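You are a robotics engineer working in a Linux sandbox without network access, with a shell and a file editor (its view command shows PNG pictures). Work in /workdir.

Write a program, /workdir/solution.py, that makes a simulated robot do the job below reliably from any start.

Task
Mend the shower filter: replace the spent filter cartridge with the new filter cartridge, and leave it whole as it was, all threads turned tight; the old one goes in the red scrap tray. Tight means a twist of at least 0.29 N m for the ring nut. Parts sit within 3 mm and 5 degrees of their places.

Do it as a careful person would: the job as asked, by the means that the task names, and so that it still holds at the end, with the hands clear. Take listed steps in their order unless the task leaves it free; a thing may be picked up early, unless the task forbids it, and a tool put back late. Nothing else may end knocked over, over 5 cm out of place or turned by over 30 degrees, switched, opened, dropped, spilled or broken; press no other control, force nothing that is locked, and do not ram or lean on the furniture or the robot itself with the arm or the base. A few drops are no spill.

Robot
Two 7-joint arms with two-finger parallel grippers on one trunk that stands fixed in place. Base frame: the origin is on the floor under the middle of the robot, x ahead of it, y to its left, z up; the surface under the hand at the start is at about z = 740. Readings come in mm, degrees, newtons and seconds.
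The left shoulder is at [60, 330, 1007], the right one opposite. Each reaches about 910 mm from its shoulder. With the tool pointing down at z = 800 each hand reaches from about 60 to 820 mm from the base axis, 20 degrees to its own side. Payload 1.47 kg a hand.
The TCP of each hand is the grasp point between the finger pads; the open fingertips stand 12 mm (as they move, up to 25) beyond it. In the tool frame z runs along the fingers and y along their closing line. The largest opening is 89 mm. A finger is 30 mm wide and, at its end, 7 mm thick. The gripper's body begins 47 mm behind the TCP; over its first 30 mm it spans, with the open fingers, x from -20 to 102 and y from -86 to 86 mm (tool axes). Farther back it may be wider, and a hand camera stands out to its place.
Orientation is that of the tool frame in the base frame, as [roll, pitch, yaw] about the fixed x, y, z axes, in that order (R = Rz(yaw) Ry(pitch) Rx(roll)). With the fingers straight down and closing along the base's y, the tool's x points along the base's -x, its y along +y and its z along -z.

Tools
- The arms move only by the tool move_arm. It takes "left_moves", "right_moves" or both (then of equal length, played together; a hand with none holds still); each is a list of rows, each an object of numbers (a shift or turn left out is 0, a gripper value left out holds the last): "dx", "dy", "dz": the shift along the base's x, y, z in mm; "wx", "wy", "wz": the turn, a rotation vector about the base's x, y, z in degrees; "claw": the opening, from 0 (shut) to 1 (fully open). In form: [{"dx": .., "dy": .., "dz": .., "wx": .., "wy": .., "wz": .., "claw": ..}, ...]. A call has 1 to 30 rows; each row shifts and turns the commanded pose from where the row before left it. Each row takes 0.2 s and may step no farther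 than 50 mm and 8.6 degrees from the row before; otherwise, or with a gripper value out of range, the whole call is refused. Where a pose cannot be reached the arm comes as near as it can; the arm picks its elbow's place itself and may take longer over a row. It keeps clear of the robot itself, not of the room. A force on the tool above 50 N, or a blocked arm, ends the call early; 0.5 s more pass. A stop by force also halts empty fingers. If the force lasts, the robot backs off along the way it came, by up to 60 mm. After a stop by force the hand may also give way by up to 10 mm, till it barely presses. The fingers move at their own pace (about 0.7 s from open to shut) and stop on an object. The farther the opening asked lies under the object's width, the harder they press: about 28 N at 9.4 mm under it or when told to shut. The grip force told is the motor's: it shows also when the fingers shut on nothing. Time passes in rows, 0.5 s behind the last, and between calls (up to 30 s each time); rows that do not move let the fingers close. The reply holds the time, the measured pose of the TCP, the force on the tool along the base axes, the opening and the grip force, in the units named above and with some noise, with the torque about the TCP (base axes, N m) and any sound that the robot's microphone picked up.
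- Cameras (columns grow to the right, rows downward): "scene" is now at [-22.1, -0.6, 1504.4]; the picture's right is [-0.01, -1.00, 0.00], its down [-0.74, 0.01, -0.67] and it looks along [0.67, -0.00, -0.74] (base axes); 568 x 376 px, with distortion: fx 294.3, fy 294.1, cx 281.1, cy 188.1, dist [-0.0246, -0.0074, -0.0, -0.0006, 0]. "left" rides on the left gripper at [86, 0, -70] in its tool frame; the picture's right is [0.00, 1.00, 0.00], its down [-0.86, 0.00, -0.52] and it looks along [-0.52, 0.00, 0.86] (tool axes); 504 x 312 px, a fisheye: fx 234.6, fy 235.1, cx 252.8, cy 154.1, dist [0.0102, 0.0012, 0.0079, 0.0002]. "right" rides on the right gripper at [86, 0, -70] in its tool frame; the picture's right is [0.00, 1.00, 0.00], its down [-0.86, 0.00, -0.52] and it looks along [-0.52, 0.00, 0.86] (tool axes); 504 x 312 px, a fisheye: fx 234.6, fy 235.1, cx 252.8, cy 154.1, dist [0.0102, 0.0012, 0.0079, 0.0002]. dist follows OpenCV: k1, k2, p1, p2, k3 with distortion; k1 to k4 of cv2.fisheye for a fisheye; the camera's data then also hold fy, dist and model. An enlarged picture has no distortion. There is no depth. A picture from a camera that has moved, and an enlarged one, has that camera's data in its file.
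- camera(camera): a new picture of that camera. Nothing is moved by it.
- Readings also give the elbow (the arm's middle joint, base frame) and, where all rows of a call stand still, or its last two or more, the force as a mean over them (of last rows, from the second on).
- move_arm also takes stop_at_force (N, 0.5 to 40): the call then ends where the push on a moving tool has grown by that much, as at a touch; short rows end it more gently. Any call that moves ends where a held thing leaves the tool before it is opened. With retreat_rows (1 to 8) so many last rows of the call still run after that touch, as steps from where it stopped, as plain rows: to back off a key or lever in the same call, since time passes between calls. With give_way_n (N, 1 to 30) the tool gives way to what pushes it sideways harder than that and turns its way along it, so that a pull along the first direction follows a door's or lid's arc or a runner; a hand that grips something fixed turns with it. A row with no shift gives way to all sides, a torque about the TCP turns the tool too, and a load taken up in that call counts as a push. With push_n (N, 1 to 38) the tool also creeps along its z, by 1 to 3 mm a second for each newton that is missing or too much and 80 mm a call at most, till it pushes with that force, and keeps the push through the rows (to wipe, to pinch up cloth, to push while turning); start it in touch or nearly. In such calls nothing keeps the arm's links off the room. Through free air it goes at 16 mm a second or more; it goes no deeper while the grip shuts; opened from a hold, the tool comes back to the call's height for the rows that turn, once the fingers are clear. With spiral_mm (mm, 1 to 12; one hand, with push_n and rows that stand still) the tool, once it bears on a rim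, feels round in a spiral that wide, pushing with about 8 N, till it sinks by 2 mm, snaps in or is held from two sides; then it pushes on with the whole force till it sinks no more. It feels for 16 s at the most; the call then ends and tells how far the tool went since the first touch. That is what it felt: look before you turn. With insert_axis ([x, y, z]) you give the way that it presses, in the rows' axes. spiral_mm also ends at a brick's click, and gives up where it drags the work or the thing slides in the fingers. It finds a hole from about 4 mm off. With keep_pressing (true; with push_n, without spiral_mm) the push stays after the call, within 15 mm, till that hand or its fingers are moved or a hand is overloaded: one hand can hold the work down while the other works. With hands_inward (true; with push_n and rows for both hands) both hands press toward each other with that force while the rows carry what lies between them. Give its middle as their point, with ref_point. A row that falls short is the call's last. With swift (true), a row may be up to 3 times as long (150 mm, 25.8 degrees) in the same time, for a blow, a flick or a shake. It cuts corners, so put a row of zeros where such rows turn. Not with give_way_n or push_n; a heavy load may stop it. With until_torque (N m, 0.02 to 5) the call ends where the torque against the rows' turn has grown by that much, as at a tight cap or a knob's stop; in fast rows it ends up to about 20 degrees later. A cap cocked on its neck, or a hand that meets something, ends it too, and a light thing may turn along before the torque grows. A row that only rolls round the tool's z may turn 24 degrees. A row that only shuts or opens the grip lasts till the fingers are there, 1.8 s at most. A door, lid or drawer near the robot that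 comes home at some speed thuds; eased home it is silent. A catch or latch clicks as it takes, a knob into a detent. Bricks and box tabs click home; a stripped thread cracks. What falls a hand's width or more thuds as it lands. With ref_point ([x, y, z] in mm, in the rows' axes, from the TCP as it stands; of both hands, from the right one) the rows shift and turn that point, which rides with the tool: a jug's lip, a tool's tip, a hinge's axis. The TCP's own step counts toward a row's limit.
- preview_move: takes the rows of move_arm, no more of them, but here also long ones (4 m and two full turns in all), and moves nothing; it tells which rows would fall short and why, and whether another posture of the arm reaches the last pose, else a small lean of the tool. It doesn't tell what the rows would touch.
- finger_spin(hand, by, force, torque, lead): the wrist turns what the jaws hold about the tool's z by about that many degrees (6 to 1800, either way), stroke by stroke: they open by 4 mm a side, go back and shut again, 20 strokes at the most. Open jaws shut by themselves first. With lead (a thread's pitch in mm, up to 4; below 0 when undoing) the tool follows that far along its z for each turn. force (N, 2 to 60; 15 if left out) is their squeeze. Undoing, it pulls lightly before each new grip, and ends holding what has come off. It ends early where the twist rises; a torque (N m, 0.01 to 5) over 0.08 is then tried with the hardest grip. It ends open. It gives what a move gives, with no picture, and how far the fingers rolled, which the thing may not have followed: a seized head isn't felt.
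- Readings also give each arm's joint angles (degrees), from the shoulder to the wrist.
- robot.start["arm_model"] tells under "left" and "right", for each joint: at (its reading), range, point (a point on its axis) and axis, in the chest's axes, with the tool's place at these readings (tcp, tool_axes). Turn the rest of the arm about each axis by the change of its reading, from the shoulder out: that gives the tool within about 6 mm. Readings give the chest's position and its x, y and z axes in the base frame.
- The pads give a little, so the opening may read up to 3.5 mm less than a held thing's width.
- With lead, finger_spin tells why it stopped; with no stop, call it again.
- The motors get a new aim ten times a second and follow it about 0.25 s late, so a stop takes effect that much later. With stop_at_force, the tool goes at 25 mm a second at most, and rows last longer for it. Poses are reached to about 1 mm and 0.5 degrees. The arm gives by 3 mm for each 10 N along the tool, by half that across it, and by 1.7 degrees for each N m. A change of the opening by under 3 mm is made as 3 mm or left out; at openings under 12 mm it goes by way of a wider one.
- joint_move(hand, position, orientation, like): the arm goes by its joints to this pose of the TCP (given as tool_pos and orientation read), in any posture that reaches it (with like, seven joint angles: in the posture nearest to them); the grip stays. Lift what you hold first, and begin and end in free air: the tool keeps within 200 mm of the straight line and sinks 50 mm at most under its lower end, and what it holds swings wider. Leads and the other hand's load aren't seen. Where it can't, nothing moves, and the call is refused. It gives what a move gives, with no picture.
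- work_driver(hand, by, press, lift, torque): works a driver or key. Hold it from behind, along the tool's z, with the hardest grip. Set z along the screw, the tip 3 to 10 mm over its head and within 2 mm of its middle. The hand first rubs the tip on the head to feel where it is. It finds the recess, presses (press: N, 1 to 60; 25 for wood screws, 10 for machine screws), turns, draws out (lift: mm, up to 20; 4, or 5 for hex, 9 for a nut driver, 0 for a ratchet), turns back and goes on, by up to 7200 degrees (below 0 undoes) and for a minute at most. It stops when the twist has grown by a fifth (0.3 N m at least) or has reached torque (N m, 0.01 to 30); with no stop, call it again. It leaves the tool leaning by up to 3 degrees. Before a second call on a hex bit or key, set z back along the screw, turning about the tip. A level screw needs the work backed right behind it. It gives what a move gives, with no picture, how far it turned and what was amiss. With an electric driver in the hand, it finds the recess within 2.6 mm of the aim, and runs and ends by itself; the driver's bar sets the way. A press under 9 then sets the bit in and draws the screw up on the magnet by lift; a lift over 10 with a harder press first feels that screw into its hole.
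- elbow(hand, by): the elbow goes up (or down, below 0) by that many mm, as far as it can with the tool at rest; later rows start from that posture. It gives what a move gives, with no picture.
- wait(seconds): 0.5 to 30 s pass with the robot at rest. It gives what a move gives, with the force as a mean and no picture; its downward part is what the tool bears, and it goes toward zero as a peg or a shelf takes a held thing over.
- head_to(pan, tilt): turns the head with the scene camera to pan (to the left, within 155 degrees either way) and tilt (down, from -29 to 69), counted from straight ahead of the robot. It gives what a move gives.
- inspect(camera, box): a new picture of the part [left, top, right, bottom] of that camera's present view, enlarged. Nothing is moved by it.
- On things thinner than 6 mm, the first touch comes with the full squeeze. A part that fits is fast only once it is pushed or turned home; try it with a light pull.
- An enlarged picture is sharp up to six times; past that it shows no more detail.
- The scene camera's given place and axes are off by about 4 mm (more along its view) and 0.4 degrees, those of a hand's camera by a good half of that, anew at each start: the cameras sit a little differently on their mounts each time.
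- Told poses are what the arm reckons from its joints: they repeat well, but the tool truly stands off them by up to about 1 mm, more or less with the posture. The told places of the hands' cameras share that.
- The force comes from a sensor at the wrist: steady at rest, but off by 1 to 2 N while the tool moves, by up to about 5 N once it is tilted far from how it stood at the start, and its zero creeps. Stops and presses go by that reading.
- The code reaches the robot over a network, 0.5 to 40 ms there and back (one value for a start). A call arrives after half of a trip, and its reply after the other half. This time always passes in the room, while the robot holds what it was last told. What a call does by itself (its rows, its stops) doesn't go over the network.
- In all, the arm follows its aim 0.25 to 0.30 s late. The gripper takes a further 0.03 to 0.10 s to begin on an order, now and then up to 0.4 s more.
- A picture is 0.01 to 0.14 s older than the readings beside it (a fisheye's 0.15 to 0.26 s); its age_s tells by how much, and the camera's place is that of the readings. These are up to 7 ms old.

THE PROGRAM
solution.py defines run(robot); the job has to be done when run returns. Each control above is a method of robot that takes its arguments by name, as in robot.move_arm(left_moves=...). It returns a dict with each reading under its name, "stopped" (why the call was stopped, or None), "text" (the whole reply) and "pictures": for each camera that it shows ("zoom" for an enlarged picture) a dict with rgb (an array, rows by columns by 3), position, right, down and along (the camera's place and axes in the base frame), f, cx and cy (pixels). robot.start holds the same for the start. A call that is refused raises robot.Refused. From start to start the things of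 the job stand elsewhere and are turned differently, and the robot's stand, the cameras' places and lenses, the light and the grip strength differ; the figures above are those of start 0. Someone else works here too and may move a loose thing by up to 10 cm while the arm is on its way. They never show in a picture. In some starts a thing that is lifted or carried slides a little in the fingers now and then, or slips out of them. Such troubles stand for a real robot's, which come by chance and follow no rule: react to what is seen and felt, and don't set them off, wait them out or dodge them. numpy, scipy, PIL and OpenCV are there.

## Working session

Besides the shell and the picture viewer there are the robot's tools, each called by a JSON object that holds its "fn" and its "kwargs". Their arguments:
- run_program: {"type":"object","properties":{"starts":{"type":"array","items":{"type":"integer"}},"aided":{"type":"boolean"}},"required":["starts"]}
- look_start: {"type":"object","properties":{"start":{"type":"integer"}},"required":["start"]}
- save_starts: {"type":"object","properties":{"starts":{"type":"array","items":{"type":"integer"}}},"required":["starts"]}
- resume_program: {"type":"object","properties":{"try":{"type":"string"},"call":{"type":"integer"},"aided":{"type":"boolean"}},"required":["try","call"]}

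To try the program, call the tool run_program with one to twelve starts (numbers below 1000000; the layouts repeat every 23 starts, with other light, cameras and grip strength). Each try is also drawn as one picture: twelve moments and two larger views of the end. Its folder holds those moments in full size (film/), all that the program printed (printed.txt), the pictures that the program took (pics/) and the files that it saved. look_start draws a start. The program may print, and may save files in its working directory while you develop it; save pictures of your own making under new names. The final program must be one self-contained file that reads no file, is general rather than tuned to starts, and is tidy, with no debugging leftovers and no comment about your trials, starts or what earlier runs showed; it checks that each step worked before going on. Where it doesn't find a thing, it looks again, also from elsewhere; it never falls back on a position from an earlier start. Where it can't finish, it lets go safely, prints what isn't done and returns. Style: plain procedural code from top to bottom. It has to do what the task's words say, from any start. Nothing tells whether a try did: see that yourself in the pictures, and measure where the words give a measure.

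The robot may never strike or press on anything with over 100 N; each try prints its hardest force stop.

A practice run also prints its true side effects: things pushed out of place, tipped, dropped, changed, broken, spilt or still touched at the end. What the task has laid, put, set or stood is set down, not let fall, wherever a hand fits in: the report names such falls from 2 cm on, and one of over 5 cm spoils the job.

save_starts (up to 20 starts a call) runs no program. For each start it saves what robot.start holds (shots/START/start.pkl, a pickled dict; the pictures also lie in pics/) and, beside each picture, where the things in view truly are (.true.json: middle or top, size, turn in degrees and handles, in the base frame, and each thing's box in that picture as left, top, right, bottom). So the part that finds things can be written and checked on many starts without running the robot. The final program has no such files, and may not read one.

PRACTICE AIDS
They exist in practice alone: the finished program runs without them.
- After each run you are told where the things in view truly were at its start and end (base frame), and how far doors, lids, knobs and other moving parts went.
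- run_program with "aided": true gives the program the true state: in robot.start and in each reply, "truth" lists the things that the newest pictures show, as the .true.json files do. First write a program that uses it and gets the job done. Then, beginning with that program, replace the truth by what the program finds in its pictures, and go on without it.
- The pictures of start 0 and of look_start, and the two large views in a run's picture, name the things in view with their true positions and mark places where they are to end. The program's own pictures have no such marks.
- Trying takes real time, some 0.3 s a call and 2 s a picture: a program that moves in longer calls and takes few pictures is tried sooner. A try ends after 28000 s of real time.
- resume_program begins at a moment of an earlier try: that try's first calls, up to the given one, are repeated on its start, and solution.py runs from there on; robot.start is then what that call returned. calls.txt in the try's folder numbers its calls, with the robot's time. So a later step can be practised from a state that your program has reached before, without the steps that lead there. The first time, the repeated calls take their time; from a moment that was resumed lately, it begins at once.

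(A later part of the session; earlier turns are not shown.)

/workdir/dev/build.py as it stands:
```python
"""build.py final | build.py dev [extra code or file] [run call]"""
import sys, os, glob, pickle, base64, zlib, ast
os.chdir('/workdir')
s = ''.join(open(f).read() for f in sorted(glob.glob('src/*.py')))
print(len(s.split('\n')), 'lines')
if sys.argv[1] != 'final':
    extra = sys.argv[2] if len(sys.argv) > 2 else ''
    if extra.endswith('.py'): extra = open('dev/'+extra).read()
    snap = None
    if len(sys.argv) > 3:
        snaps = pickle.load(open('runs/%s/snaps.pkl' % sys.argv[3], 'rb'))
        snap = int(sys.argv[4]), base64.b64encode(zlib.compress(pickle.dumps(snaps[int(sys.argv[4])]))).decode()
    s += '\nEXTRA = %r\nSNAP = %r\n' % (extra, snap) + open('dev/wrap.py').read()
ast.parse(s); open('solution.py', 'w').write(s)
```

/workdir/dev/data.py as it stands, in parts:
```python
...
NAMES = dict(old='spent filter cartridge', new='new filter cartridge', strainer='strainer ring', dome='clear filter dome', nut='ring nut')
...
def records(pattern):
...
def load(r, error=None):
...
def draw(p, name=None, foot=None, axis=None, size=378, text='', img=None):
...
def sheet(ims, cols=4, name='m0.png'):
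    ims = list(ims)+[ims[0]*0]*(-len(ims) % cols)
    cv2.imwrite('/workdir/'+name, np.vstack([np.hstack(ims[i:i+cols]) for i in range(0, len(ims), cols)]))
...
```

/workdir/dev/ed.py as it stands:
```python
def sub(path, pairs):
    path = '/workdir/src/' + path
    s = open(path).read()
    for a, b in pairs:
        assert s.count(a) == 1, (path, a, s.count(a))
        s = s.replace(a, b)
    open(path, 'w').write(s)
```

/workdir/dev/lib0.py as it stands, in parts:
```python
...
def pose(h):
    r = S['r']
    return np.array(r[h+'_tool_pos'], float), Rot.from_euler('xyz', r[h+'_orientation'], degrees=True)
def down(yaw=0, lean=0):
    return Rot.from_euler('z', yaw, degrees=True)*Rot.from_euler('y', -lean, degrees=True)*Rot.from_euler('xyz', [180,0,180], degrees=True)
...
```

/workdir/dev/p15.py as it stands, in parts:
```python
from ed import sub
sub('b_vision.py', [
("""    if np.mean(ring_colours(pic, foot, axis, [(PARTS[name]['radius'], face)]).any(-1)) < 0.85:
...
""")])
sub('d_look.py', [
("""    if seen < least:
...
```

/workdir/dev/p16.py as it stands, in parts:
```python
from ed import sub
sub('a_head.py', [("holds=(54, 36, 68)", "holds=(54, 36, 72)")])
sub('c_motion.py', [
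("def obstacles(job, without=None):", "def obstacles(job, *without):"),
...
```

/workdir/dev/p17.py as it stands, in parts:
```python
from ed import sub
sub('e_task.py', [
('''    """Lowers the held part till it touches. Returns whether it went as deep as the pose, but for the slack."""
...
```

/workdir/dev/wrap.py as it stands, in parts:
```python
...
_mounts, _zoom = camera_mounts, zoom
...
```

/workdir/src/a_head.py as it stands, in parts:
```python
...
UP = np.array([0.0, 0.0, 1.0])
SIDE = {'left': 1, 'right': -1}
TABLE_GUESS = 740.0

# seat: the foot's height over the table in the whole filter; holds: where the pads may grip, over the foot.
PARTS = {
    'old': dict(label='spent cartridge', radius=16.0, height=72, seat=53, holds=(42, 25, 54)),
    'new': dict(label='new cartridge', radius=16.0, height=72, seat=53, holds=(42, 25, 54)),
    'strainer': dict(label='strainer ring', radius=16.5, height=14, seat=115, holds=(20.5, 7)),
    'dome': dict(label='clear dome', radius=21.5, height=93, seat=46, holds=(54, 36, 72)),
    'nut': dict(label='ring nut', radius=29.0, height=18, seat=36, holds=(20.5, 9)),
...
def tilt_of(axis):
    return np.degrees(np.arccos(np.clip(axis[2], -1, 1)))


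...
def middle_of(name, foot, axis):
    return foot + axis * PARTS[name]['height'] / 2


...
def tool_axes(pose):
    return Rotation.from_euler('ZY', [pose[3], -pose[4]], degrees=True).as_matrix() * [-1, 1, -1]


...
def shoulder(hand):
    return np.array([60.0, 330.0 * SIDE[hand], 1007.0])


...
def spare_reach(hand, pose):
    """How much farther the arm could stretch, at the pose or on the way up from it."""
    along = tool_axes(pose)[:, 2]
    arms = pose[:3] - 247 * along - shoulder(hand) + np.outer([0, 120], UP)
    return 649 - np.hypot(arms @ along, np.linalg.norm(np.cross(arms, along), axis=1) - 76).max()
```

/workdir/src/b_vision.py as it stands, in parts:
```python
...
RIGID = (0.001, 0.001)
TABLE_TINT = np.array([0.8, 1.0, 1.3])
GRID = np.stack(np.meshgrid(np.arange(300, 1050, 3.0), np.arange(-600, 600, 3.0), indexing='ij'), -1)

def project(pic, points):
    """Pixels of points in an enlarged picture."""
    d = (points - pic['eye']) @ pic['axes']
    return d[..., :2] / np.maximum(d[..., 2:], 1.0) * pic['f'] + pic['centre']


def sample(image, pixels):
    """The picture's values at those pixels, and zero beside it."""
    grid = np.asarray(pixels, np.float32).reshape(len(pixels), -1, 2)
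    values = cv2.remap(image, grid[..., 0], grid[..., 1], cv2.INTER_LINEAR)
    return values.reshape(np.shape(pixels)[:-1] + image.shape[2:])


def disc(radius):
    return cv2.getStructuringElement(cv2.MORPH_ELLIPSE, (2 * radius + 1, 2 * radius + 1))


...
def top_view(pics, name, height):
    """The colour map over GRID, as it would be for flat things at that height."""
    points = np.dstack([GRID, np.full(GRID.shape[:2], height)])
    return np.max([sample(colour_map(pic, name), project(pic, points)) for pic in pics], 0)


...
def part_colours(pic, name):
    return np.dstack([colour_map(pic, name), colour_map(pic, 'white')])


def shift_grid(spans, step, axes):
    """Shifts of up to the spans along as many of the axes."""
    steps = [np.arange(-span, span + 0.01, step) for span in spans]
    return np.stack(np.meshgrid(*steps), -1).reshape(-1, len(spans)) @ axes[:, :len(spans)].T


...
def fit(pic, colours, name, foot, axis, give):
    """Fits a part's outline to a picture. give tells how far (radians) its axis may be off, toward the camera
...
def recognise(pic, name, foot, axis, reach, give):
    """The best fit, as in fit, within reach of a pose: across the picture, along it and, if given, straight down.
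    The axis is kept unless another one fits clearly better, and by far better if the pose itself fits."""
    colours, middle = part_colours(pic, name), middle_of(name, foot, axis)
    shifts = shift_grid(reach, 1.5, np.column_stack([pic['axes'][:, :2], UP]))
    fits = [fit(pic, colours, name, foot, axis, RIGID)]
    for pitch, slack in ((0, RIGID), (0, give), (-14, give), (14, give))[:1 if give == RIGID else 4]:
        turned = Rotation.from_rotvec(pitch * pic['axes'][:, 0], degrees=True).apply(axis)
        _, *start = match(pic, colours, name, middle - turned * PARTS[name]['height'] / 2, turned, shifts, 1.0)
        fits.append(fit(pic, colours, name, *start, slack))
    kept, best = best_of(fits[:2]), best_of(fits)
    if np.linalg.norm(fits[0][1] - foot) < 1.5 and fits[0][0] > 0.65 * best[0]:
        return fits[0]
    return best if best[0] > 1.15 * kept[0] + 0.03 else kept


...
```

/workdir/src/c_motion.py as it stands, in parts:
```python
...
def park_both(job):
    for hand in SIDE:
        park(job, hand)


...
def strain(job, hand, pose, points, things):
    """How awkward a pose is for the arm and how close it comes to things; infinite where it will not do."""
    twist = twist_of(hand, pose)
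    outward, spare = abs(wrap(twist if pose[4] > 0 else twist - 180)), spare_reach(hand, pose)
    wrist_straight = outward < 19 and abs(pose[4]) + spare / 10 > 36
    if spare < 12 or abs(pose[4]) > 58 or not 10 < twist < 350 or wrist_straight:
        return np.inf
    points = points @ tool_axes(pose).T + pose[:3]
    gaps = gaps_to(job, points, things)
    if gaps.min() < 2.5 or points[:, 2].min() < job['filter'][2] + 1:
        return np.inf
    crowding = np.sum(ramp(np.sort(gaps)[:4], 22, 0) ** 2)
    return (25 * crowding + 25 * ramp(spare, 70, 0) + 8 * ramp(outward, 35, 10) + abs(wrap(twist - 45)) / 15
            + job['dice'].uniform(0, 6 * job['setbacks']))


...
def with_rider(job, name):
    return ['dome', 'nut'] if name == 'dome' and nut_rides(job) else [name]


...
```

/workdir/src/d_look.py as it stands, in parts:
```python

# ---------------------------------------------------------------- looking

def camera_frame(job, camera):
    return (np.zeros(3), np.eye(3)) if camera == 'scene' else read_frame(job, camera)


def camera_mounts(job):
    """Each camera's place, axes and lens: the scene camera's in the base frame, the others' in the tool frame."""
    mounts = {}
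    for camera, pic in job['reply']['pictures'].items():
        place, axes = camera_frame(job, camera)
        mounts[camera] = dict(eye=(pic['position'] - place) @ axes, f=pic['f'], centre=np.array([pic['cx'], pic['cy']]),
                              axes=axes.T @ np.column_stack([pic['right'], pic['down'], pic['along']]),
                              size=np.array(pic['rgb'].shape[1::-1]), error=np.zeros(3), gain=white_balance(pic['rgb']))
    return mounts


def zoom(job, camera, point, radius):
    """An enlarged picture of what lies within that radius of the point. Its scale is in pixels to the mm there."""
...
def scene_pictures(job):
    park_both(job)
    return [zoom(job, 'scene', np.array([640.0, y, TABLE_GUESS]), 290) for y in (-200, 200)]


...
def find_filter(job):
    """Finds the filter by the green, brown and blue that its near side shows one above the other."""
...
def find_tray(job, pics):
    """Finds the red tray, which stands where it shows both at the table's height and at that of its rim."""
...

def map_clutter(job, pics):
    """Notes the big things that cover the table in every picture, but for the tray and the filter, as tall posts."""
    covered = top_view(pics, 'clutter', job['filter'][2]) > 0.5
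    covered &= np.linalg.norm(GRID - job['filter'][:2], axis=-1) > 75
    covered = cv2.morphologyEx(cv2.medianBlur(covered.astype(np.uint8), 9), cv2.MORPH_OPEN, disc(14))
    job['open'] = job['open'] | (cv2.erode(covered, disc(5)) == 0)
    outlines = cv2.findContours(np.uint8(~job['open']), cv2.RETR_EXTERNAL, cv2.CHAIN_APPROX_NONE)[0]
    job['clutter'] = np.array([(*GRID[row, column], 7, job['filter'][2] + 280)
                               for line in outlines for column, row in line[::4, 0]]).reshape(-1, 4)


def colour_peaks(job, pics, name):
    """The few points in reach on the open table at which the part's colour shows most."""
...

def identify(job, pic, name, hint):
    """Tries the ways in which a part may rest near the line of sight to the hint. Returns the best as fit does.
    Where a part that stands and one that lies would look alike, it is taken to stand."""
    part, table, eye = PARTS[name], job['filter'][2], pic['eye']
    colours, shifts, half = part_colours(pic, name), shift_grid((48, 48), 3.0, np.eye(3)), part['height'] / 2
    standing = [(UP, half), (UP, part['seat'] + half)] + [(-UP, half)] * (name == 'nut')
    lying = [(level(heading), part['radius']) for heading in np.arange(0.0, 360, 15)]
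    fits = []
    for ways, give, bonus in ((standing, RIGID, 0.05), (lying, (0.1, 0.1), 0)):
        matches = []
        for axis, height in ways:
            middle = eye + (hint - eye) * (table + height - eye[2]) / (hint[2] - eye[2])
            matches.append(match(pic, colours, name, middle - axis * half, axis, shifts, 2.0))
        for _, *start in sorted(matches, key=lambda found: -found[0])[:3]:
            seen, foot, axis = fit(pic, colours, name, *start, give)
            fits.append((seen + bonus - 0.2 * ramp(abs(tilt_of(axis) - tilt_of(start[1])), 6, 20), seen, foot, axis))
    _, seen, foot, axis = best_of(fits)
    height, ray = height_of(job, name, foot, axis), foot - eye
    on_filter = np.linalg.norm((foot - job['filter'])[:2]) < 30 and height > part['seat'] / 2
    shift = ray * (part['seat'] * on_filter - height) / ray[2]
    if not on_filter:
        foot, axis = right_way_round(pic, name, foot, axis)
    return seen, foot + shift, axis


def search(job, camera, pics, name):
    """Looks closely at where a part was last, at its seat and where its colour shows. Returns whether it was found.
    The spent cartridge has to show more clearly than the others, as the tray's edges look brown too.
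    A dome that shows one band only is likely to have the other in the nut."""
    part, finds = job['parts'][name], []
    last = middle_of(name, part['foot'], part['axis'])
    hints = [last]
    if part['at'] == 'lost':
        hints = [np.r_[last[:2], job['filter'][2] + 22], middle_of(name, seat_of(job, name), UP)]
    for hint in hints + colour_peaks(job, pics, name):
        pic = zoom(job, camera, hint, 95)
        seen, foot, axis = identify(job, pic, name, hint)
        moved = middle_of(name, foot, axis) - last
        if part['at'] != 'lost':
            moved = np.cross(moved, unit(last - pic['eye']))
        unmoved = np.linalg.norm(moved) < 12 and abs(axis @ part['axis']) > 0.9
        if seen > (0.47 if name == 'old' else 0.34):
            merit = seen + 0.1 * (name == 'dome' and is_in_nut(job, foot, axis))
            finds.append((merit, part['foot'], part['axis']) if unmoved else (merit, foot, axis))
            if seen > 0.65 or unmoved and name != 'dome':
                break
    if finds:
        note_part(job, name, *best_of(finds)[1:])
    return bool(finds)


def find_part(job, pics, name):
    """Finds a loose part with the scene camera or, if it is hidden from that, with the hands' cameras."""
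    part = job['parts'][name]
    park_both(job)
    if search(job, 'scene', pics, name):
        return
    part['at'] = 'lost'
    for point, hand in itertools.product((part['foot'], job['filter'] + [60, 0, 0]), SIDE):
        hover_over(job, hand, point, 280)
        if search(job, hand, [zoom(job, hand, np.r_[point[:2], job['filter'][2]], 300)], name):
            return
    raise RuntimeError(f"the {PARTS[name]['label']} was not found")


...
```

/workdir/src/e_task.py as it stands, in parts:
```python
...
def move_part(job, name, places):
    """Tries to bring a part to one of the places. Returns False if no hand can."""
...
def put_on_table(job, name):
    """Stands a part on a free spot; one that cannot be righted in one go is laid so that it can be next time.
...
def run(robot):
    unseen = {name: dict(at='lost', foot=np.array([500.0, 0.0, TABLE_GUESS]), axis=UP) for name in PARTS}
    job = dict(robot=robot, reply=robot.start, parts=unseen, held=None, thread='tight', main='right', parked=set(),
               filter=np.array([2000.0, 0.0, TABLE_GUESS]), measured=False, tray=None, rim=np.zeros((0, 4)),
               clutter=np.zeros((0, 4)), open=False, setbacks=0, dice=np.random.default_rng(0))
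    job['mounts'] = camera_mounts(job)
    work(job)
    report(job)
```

View /workdir/m0.png

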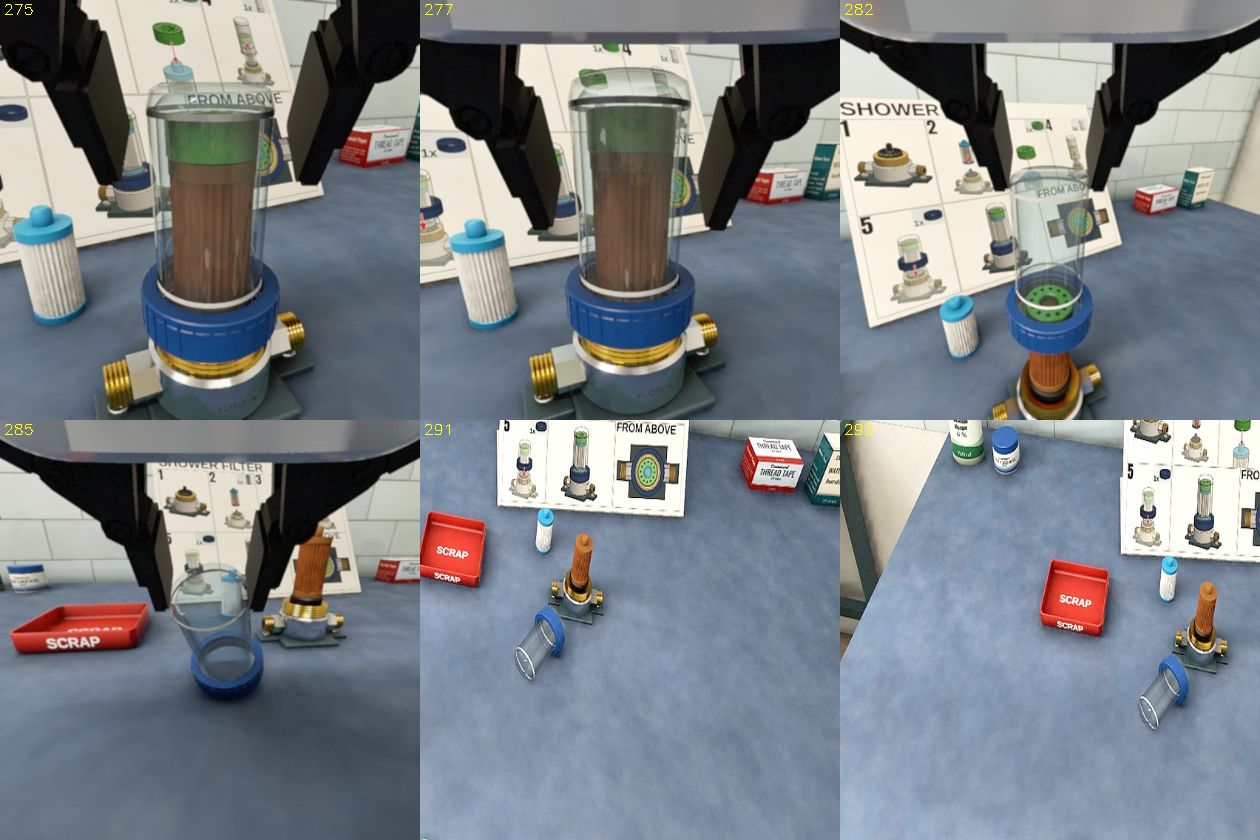

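```bash
cd /workdir/dev && cat > t_slide.py <<'E'
from data import *
path='../runs/070_start2013/pics/282_zoom'
p=json.load(open(path+'.json')); p0=json.load(open('../runs/070_start2013/pics/277_zoom.json'))
print(p['position'], p0['position'])
rise=np.array(p['position'])-p0['position']
foot=np.array([658,-100,786.])+rise
r=dict(path=path,error=np.zeros(3),frame=None,run='x',camera='right',point=foot+46*UP)
pic=load(r); ims=[draw(pic,'dome',foot,UP,504,'expected')]
for reach in (36,57):
    s,f,a=recognise(pic,'dome',foot,UP,(3,0,reach),(0.15,0.001)); print(reach,s,f-foot,tilt_of(a))
    ims.append(draw(pic,'dome',f,a,504,'%d %.2f'%(reach,s)))
col=part_colours(pic,'dome')
for dz in range(0,60,3):
    s,f,a=fit(pic,col,'dome',foot-dz*UP,UP,(0.15,0.001)); print(dz,round(s,2),f-foot,round(tilt_of(a),1))
sheet(ims,3)
E
python3 t_slide.py
```

```text
[549.5, -55.2, 984.5] [549.7, -54.8, 859.3]
36 0.1293495562738492 [ 4.06 -0.7  25.77] 0.00033593904586969985
57 0.40493309572847513 [  1.5    0.49 -46.47] 0.00028351584793575793
0 0.08 [-8.25  2.95 -0.29] 8.3
3 0.08 [-4.42  2.   -3.15] 3.6
6 0.09 [-2.99  0.27 -5.56] 0.8
9 0.07 [-4.99  3.25 -7.03] 4.7
12 0.12 [ -0.     1.22 -14.63] 2.0
15 0.12 [  0.01   1.16 -14.04] 3.0
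18 0.12 [  0.21   1.27 -14.91] 1.9
21 0.13 [ -2.5    5.07 -16.52] 4.2
24 0.09 [ -0.54  -1.94 -26.14] 0.4
27 0.09 [ -4.43   0.83 -24.66] 0.6
30 0.13 [  5.71  -4.87 -35.13] 1.3
33 0.16 [  5.59  -0.4  -36.63] 4.4
36 0.36 [ -7.15   4.4  -35.65] 0.5
39 0.36 [ -7.45   4.43 -35.94] 0.3
42 0.41 [ -2.79   2.71 -42.96] 2.8
45 0.41 [  0.36   1.1  -42.62] 3.6
48 0.41 [  0.48   1.02 -42.89] 3.4
51 0.26 [  7.47  -1.41 -48.92] 6.2
54 0.27 [  7.26  -1.38 -48.41] 6.6
57 0.17 [ 12.04  -3.83 -47.45] 17.0
```

View /workdir/m0.png

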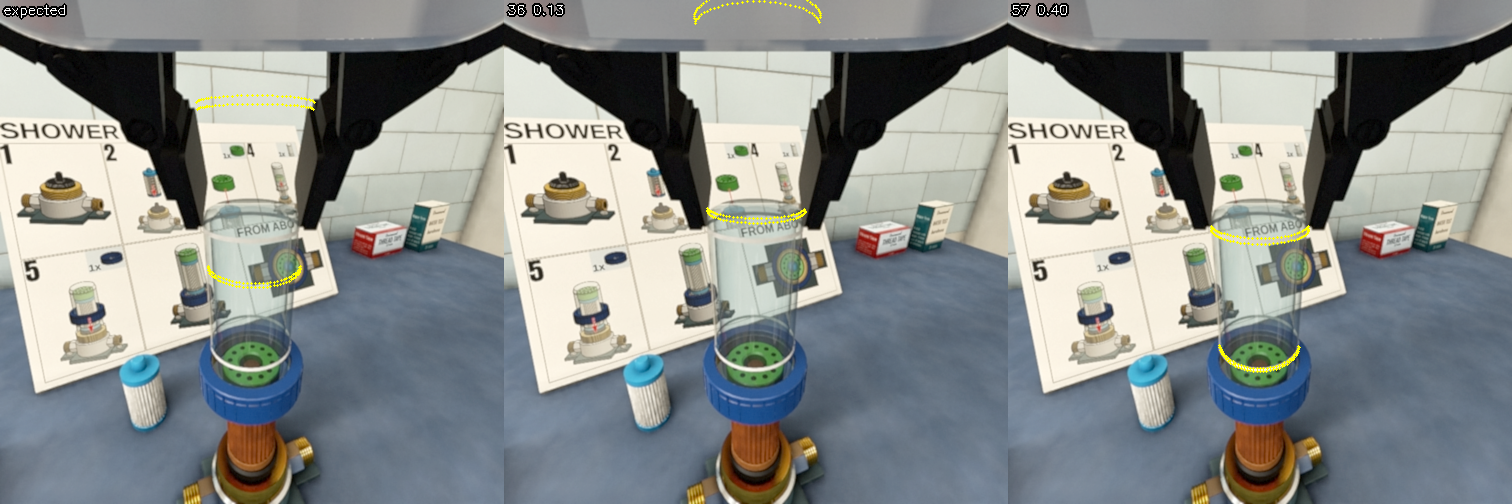

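```bash
cd /workdir/dev && cat > p18.py <<'E'
from ed import sub
sub('b_vision.py', [
('''np.arange(300, 1050, 3.0), np.arange(-600, 600, 3.0)''', '''np.arange(180, 1050, 3.0), np.arange(-840, 840, 3.0)'''),
('''within reach of a pose: across the picture, along it and, if given, straight down.''',
 '''within reach of a pose: across the picture, along it and, if given, mostly downward.'''),
('''    shifts = shift_grid(reach, 1.5, np.column_stack([pic['axes'][:, :2], UP]))
''', '''    shifts = shift_grid(reach, 1.5, np.column_stack([pic['axes'][:, :2], UP])) - UP * sum(reach[2:]) / 2
'''),
])
sub('c_motion.py', [
('''    if spare < 12 or abs(pose[4]) > 58 or not 10 < twist < 350 or wrist_straight:
''', '''    cramped = np.linalg.norm((pose[:3] - WRIST * tool_axes(pose)[:, 2] - shoulder(hand))[:2]) < 190
    if spare < 12 or cramped or abs(pose[4]) > 58 or not 10 < twist < 350 or wrist_straight:
'''),
])
sub('a_head.py', [
('''pose[:3] - 247 * along''', '''pose[:3] - WRIST * along'''),
('''TABLE_GUESS = 740.0
''', '''TABLE_GUESS = 740.0
WRIST = 247.0
'''),
])
sub('d_look.py', [
('''def map_clutter(job, pics):
    """Notes the big things that cover the table in every picture, but for the tray and the filter, as tall posts."""
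    covered = top_view(pics, 'clutter', job['filter'][2]) > 0.5
    covered &= np.linalg.norm(GRID - job['filter'][:2], axis=-1) > 75
    covered = cv2.morphologyEx(cv2.medianBlur(covered.astype(np.uint8), 9), cv2.MORPH_OPEN, disc(14))
    job['open'] = job['open'] | (cv2.erode(covered, disc(5)) == 0)
''', '''def open_table(job, pics):
    """Where on GRID the pictures show nothing big but the table, the tray and the filter."""
    covered = top_view(pics, 'clutter', job['filter'][2]) > 0.5
    covered &= np.linalg.norm(GRID - job['filter'][:2], axis=-1) > 75
    covered = cv2.morphologyEx(cv2.medianBlur(covered.astype(np.uint8), 9), cv2.MORPH_OPEN, disc(14))
    return cv2.erode(covered, disc(5)) == 0


def map_clutter(job, pics):
    """Notes the big things that have covered the table in every picture as tall posts."""
    job['open'] = job['open'] | open_table(job, pics)
'''),
('''def search(job, camera, pics, name):
    """Looks closely at where a part was last, at its seat and where its colour shows. Returns whether it was found.
''', '''def search(job, camera, name, peaks):
    """Looks closely at where a part was last, at its seat and at the peaks. Returns whether it was found.
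'''),
('''    for hint in hints + colour_peaks(job, pics, name):
''', '''    for hint in hints + peaks:
'''),
('''    """Finds a loose part with the scene camera or, if it is hidden from that, with the hands' cameras."""
    part = job['parts'][name]
    park_both(job)
    if search(job, 'scene', pics, name):
        return
''', '''    """Finds a loose part with the scene camera or, if it is hidden from that, with the hands' cameras.
    After a setback it may have rolled as far as the table's margins."""
    part, peaks = job['parts'][name], colour_peaks(job, pics, name)
    park_both(job)
    if part['at'] == 'lost' and job['setbacks']:
        margins = [zoom(job, 'scene', np.array([x, y, TABLE_GUESS]), 260) for x, y in MARGINS]
        peaks += colour_peaks(dict(job, open=job['open'] & open_table(job, margins)), margins, name)
    if search(job, 'scene', name, peaks):
        return
'''),
('''        if search(job, hand, [zoom(job, hand, np.r_[point[:2], job['filter'][2]], 300)], name):
''', '''        pic = zoom(job, hand, np.r_[point[:2], job['filter'][2]], 300)
        if search(job, hand, name, colour_peaks(job, [pic], name)):
'''),
('''# ---------------------------------------------------------------- looking

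''', '''# ---------------------------------------------------------------- looking

MARGINS = [(700, -650), (330, -560), (300, -190), (300, 190), (330, 560), (700, 650)]


'''),
])
E
PYTHONPATH=. python3 p18.py && ls t_*.py; cat x_stage.py; python3 - <<'E'
import json
for n in (291,292,293):
    p=json.load(open(f'/workdir/runs/070_start2013/pics/{n}_zoom.json')); print({k:v for k,v in p.items()})
E
```

```text
t_slide.py
t_table.py
_steps = []
def views(job, name):
    p = job['parts'][name]
    for hand, h in (('right', 150), ('left', 150)):
        if hover_over(job, hand, middle_of(name, p['foot'], p['axis']), h):
            measure(job, hand, name, p['foot'], p['axis'])
def flip(job, name):
    p = job['parts'][name]; p['foot'] = p['foot']+p['axis']*PARTS[name]['height']; p['axis'] = -p['axis']
_rwr, _ns = right_way_round, next_step
def blind(job, name):
    global right_way_round
    right_way_round = lambda pic, name, foot, axis: (foot, axis)
    try:
        flip(job, name); put_on_table(job, name)
    finally:
        right_way_round = _rwr; job['parts'][name]['at'] = 'lost'; job['parts'][name]['foot'] = job['parts'][name]['foot']+[20, 0, 0]
def next_step(job):
    k = len(_steps); _steps.append(1)
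    print('STEP', k, {n: (p['at'], round(tilt_of(p['axis']))) for n, p in job['parts'].items()})
    if k in (0, 1): blind(job, 'strainer')
    elif k in (2, 3): blind(job, 'nut')
    elif k == 4: print(move_part(job, 'dome', free_spots(job, 'dome'), [90, -90])); job['parts']['dome']['at'] = 'lost';  job['parts']['dome']['foot'] = job['parts']['dome']['foot']+[20, 0, 0]
    else: return _ns(job)
    return True
{'position': [-15.9, 16.9, 1519.8], 'right': [0.1914, -0.9815, 0.0], 'down': [-0.5931, -0.1157, -0.7968], 'along': [0.7821, 0.1525, -0.6042], 'f': 658.1, 'cx': 45.8, 'cy': 6.5, 'age_s': 0.075}
{'position': [-15.9, 16.9, 1519.8], 'right': [0.1914, -0.9815, 0.0], 'down': [-0.5931, -0.1157, -0.7968], 'along': [0.7821, 0.1525, -0.6042], 'f': 663.9, 'cx': 320.5, 'cy': 49.1, 'age_s': 0.072}
{'position': [-15.9, 16.8, 1519.8], 'right': [0.1914, -0.9815, 0.0], 'down': [-0.593, -0.1157, -0.7968], 'along': [0.7821, 0.1525, -0.6042], 'f': 1955.9, 'cx': -78.8, 'cy': -80.8, 'age_s': 0.072}
```

```bash
cd /workdir/dev && cat > p19.py <<'E'
from ed import sub
sub('d_look.py', [
('''MARGINS = [(700, -650), (330, -560), (300, -190), (300, 190), (330, 560), (700, 650)]


''', ''),
('''        margins = [zoom(job, 'scene', np.array([x, y, TABLE_GUESS]), 260) for x, y in MARGINS]
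''', '''        margins = [zoom(job, 'scene', np.array([400.0, y, TABLE_GUESS]), 290) for y in (-550, 0, 550)]
'''),
('''    for camera, pic in job['reply']['pictures'].items():
        place, axes = camera_frame(job, camera)
''', '''    for camera in ('scene', *SIDE):
        pic, (place, axes) = job['robot'].camera(camera=camera)['pictures'][camera], camera_frame(job, camera)
'''),
])
sub('e_task.py', [
('''    job['mounts'] = camera_mounts(job)
''', '''    job['reply'] = robot.head_to(pan=0, tilt=50)
    job['mounts'] = camera_mounts(job)
'''),
])
E
PYTHONPATH=. python3 p19.py && cat > x_cover.py <<'E'
def work(job):
    find_filter(job); print(job['filter'])
    pics = scene_pictures(job); find_tray(job, pics); print(job['tray'])
    margins = [zoom(job, 'scene', np.array([400.0, y, TABLE_GUESS]), 290) for y in (-550, 0, 550)]
    P = np.dstack([GRID, np.full(GRID.shape[:2], 740.)]); out = []
    for ps, op in ((pics, job['open']), (margins, job['open'] & open_table(job, margins))):
        im = np.max([sample(p['rgb'], project(p, P)) for p in ps], 0)
        im[~op] *= [1, .4, .4]; im = np.ascontiguousarray(np.clip(im, 0, 255).astype(np.uint8))
        for name, c in zip(PARTS, ((255,128,0), (0,255,255), (0,255,0), (255,255,255), (0,0,255))):
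            for pk in colour_peaks(dict(job, open=op), ps, name):
                cv2.circle(im, (int((pk[1]-GRID[0,0,1])/3), int((pk[0]-GRID[0,0,0])/3)), 6, c, 1)
                if ps is margins: identify(job, zoom(job, 'scene', pk, 95), name, pk)
        out.append(im[::-1, ::-1, ::-1])
    cv2.imwrite('cover.png', np.hstack(out))
E
cd .. && python3 dev/build.py dev x_cover.py
```

```text
1399 lines
```

{"fn": "run_program", "kwargs": {"starts": [2013,2008,2003,81], "aided": true}}

```text
start 2013: the program ran to its end; ended at 18 s after 43 calls; force stops 0; side effects: none; picture: runs/072_start2013/film.png
truly, at the start (base frame, mm): new filter cartridge middle [749.0, -31.0, 776.0], turned -149.0 degrees; strainer ring middle [658.0, -100.0, 862.0], turned -90.0 degrees; clear filter dome middle [658.0, -100.0, 832.0], turned -90.0 degrees; ring nut middle [658.0, -100.0, 785.0], turned -90.0 degrees; spent filter cartridge middle [658.0, -100.0, 829.0], turned -90.0 degrees; scrap top [698.0, 160.0, 744.0], turned -90.0 degrees; red scrap tray middle [698.0, 160.0, 752.0], turned -90.0 degrees
truly, at the end (base frame, mm): new filter cartridge middle [749.0, -31.0, 776.0], turned -149.0 degrees; strainer ring middle [658.0, -100.0, 862.0], turned -90.0 degrees; clear filter dome middle [658.0, -100.0, 832.0], turned -90.0 degrees; ring nut middle [658.0, -100.0, 785.0], turned -90.0 degrees; spent filter cartridge middle [658.0, -100.0, 829.0], turned -90.0 degrees; scrap top [698.0, 160.0, 744.0], turned -90.0 degrees
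Not done: the new cartridge is not in its place; the spent cartridge is not in the scrap tray.
END t=6 cpu=12 made slips=0

start 2008: the program ran to its end; ended at 16 s after 37 calls; force stops 0; side effects: none; picture: runs/072_start2008/film.png
truly, at the start (base frame, mm): new filter cartridge middle [820.0, -86.0, 776.0], turned -18.0 degrees; strainer ring middle [708.0, -150.0, 862.0], turned -90.0 degrees; clear filter dome middle [708.0, -150.0, 832.0], turned -90.0 degrees; ring nut middle [708.0, -150.0, 785.0], turned -90.0 degrees; spent filter cartridge middle [708.0, -150.0, 829.0], turned -90.0 degrees; scrap top [748.0, 110.0, 744.0], turned -90.0 degrees
truly, at the end (base frame, mm): new filter cartridge middle [820.0, -86.0, 776.0], turned -18.0 degrees; strainer ring middle [708.0, -150.0, 862.0], turned -90.0 degrees; clear filter dome middle [708.0, -150.0, 832.0], turned -90.0 degrees; ring nut middle [708.0, -150.0, 785.0], turned -90.0 degrees; spent filter cartridge middle [708.0, -150.0, 829.0], turned -90.0 degrees; scrap top [748.0, 110.0, 744.0], turned -90.0 degrees
Not done: the new cartridge is not in its place; the spent cartridge is not in the scrap tray.
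END t=6 cpu=10 made slips=0

start 2003: the program ran to its end; ended at 18 s after 40 calls; force stops 0; side effects: none; picture: runs/072_start2003/film.png
truly, at the start (base frame, mm): new filter cartridge middle [683.0, -29.0, 776.0], turned -20.0 degrees; strainer ring middle [708.0, 100.0, 862.0], turned -90.0 degrees; clear filter dome middle [708.0, 100.0, 832.0], turned -90.0 degrees; ring nut middle [708.0, 100.0, 785.0], turned -90.0 degrees; spent filter cartridge middle [708.0, 100.0, 829.0], turned -90.0 degrees; scrap top [748.0, 360.0, 744.0], turned -90.0 degrees
truly, at the end (base frame, mm): new filter cartridge middle [683.0, -29.0, 776.0], turned -20.0 degrees; strainer ring middle [708.0, 100.0, 862.0], turned -90.0 degrees; clear filter dome middle [708.0, 100.0, 832.0], turned -90.0 degrees; ring nut middle [708.0, 100.0, 785.0], turned -90.0 degrees; spent filter cartridge middle [708.0, 100.0, 829.0], turned -90.0 degrees; scrap top [748.0, 360.0, 744.0], turned -90.0 degrees
Not done: the new cartridge is not in its place; the spent cartridge is not in the scrap tray.
END t=6 cpu=11 made slips=0

start 81: the program ran to its end; ended at 17 s after 40 calls; force stops 0; side effects: none; picture: runs/072_start81/film.png
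truly, at the start (base frame, mm): new filter cartridge middle [749.0, -31.0, 776.0], turned -149.0 degrees; strainer ring middle [658.0, -100.0, 862.0], turned -90.0 degrees; clear filter dome middle [658.0, -100.0, 832.0], turned -90.0 degrees; ring nut middle [658.0, -100.0, 785.0], turned -90.0 degrees; spent filter cartridge middle [658.0, -100.0, 829.0], turned -90.0 degrees; scrap top [698.0, 160.0, 744.0], turned -90.0 degrees
truly, at the end (base frame, mm): new filter cartridge middle [749.0, -31.0, 776.0], turned -149.0 degrees; strainer ring middle [658.0, -100.0, 862.0], turned -90.0 degrees; clear filter dome middle [658.0, -100.0, 832.0], turned -90.0 degrees; ring nut middle [658.0, -100.0, 785.0], turned -90.0 degrees; spent filter cartridge middle [658.0, -100.0, 829.0], turned -90.0 degrees; scrap top [698.0, 160.0, 744.0], turned -90.0 degrees
Not done: the new cartridge is not in its place; the spent cartridge is not in the scrap tray.
END t=6 cpu=11 made slips=0
```

```bash
cd /workdir && python3 - <<'E'
import cv2,glob,numpy as np
cv2.imwrite('m0.png',np.vstack([cv2.imread(f) for f in sorted(glob.glob('runs/072*/cover.png'))]))
E
for f in runs/072*/log.txt; do echo $f; grep -v ident $f | cut -c1-150; grep ident $f | sed 's/.*ident \([a-z]*\) at \(\[[^]]*\]\) seen \([0-9.]*\).*/\1 \3/' | tr '\n' ' '; echo; done
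```

```text
runs/072_start2003/log.txt
[718. 105. 740.]
[757.5 369.  744. ]
Not done: the new cartridge is not in its place; the spent cartridge is not in the scrap tray.
old 0.42 old 0.32 old 0.32 old 0.35 old 0.30 old 0.38 old 0.33 new 0.76 new 0.08 new 0.16 new 0.15 new 0.16 new 0.75 new 0.11 strainer 0.13 strainer 0.24 dome 0.76 dome 0.40 dome 0.40 dome 0.34 dome 0.17 dome 0.08 dome 0.17 nut 0.56 nut 0.57 nut 0.58 nut 0.56 
runs/072_start2008/log.txt
[ 709. -150.  740.]
[752.8 109.1 744. ]
Not done: the new cartridge is not in its place; the spent cartridge is not in the scrap tray.
old 0.46 old 0.30 old 0.29 old 0.37 old 0.35 old 0.29 old 0.32 new 0.07 new 0.07 new 0.75 strainer 0.86 strainer 0.11 strainer 0.02 dome 0.79 dome 0.38 dome 0.39 dome 0.09 dome 0.10 dome 0.16 dome 0.03 nut 0.58 nut 0.56 nut 0.58 nut 0.58 
runs/072_start2013/log.txt
[658. -96. 740.]
[696. 162. 744.]
Not done: the new cartridge is not in its place; the spent cartridge is not in the scrap tray.
old 0.48 old 0.44 old 0.40 old 0.37 old 0.31 old 0.40 old 0.35 new 0.70 new 0.07 new 0.08 new 0.74 new 0.15 new 0.16 new 0.15 strainer 0.88 strainer 0.04 strainer 0.88 strainer 0.09 strainer 0.89 dome 0.81 dome 0.13 dome 0.16 dome 0.37 dome 0.24 dome 0.79 dome 0.09 nut 0.57 nut 0.57 nut 0.56 nut 0.56 
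runs/072_start81/log.txt
[661. -99. 740.]
[699.  160.5 744. ]
Not done: the new cartridge is not in its place; the spent cartridge is not in the scrap tray.
old 0.45 old 0.32 old 0.33 old 0.39 old 0.30 old 0.41 old 0.39 new 0.73 new 0.09 new 0.08 new 0.15 new 0.16 strainer 0.88 strainer 0.05 strainer 0.87 strainer 0.06 strainer 0.88 dome 0.79 dome 0.16 dome 0.43 dome 0.37 dome 0.77 dome 0.10 dome 0.26 nut 0.58 nut 0.58 nut 0.58 
```

View /workdir/m0.png

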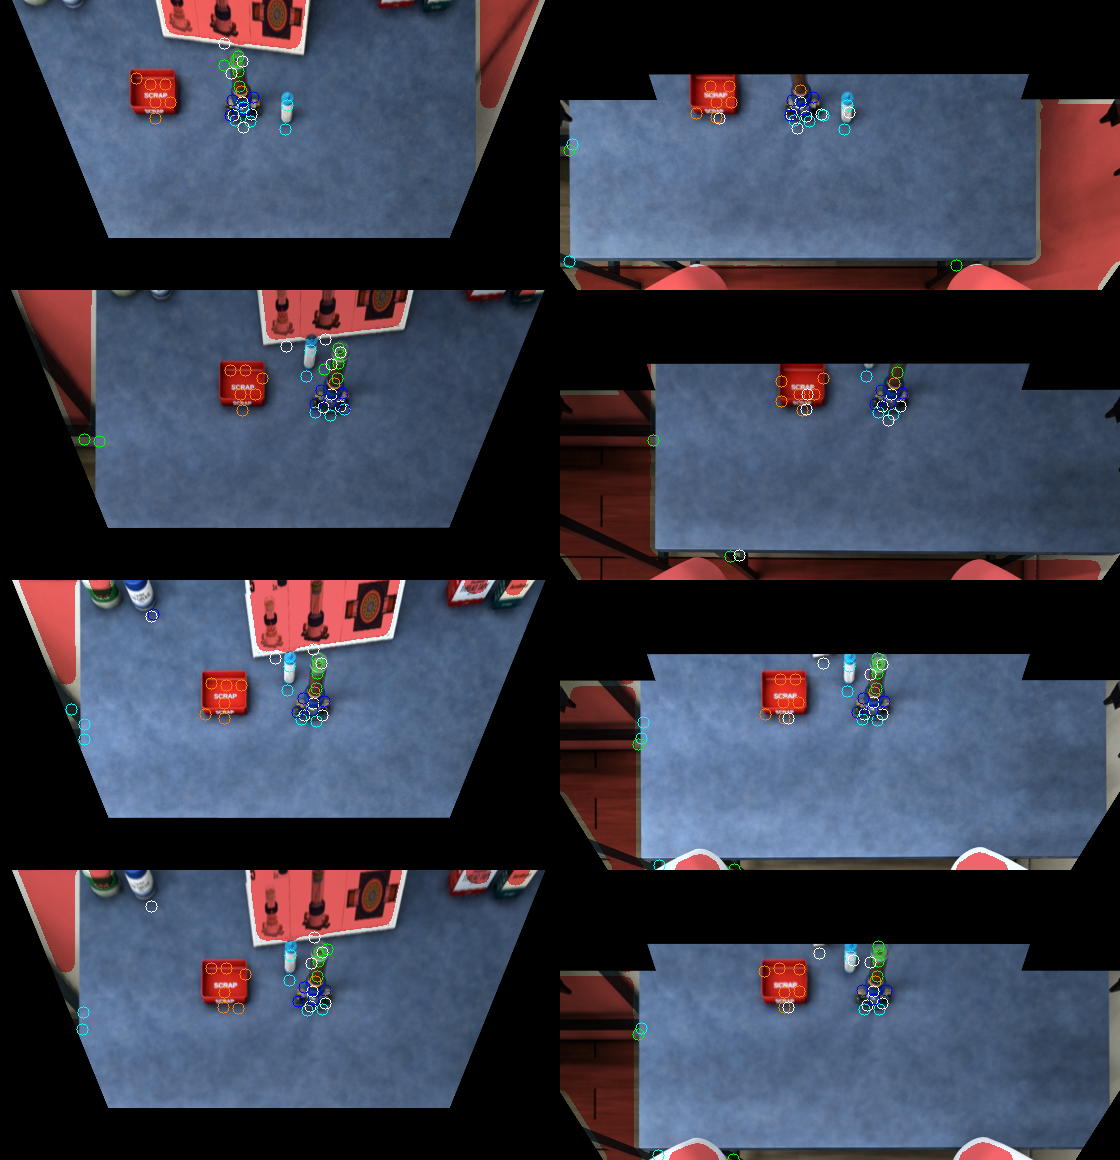

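```bash
cd /workdir/dev && cat > p20.py <<'E'
from ed import sub
sub('d_look.py', [
('''        margins = [zoom(job, 'scene', np.array([400.0, y, TABLE_GUESS]), 290) for y in (-550, 0, 550)]
        peaks += colour_peaks(dict(job, open=job['open'] & open_table(job, margins)), margins, name)
''', '''        peaks += margin_peaks(job, name)
'''),
('''def identify(job, pic, name, hint):
''', '''def margin_peaks(job, name):
    """The colour peaks away from the filter and the tray, out to the table's near edge and its sides."""
    pics = [zoom(job, 'scene', np.array([400.0, y, TABLE_GUESS]), 290) for y in (-550, 0, 550)]
    away = np.min([np.linalg.norm(GRID - job[thing][:2], axis=-1) for thing in ('filter', 'tray')], 0) > 130
    return colour_peaks(dict(job, open=job['open'] & open_table(job, pics) & away), pics, name)


def identify(job, pic, name, hint):
'''),
])
E
PYTHONPATH=. python3 p20.py && cat > x_far.py <<'E'
_ns = next_step
TESTS = [('strainer', (288, 123)), ('strainer', (260, -330)), ('dome', (300, 480)), ('dome', (520, -690)), ('new', (270, -650)), ('new', (250, 0)), ('strainer', (700, -700)), ('old', (290, 300))]
_back = []
def next_step(job):
    if job['parts']['strainer']['at'] == 'filter' and len(TESTS) == 8: return _ns(job)
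    if _back:
        print('TEST back', _back[0]); put_on_table(job, _back[0]); _back.pop(); return True
    if not TESTS: raise SystemExit
    name, xy = TESTS.pop(0); print('TEST', name, xy)
    if move_part(job, name, [(np.r_[xy, job['filter'][2]], 0)]):
        _back.append(name)
        for n in with_rider(job, name): job['parts'][n] = dict(at='lost', foot=job['filter'] + [0, 0, 100], axis=UP)
    else: print('TEST no plan')
    job['setbacks'] = 1
    return True
E
cd .. && python3 dev/build.py dev x_far.py; cd dev; cat > t_held.py <<'E'
from data import *
import data
rs=[r for r in records('06[3789]*')+records('05[06]*') if r.get('held') and r.get('name')==r['held']['name'] and r.get('args')]
print(len(rs)); bad=0
for r in rs:
    name,foot,axis=r['name'],r['foot'],r['axis']; pic=load(r)
    off=np.linalg.norm(np.cross(pic['eye']-foot,axis))
    if name=='dome' and off<60: continue
    s,f,a=recognise(pic,name,foot,axis,(3,0,36),RIGID if name in('old','new') and off<30 else (0.15,0.001))
    t=r['truth'].get(NAMES[name])
    if not t: continue
    e=np.linalg.norm(middle_of(name,f,a)-t['centre']); e0=np.linalg.norm(middle_of(name,*(r['out'] or (foot,axis)))-t['centre'])
    if s<0.27 or e>4: print(r['run'],r['n'],name,'seen %.2f err %.1f before %.1f'%(s,e,e0),f-foot, r['out'] is None, flush=True)
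print('end')
E
nohup python3 t_held.py > t_held.txt 2>&1 &
```

```text
1405 lines
```

{"fn": "run_program", "kwargs": {"starts": [81], "aided": true}}

```text
start 81: the program ran to its end; ended at 1152 s after 767 calls; force stops 0; side effects: none; picture: runs/073_start81/film.png
truly, at the start (base frame, mm): new filter cartridge middle [749.0, -31.0, 776.0], turned -149.0 degrees; strainer ring middle [658.0, -100.0, 862.0], turned -90.0 degrees; clear filter dome middle [658.0, -100.0, 832.0], turned -90.0 degrees; ring nut middle [658.0, -100.0, 785.0], turned -90.0 degrees; spent filter cartridge middle [658.0, -100.0, 829.0], turned -90.0 degrees; scrap top [698.0, 160.0, 744.0], turned -90.0 degrees
truly, at the end (base frame, mm): new filter cartridge middle [470.0, 0.0, 776.0], turned -114.0 degrees; strainer ring middle [431.0, -300.0, 747.0], turned -147.0 degrees; clear filter dome middle [491.0, -160.0, 786.0], turned -110.0 degrees; ring nut middle [490.0, -160.0, 749.0], turned -105.0 degrees; spent filter cartridge middle [470.0, 199.0, 776.0], turned -58.0 degrees; scrap top [698.0, 160.0, 744.0], turned -90.0 degrees
EXC SystemExit()
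Setback: the strainer ring is not between the fingers.
Setback: the new cartridge does not rest as it seemed to.
Setback: the right hand did not get there (out of reach).
END t=1150 cpu=116 made slips=0
```

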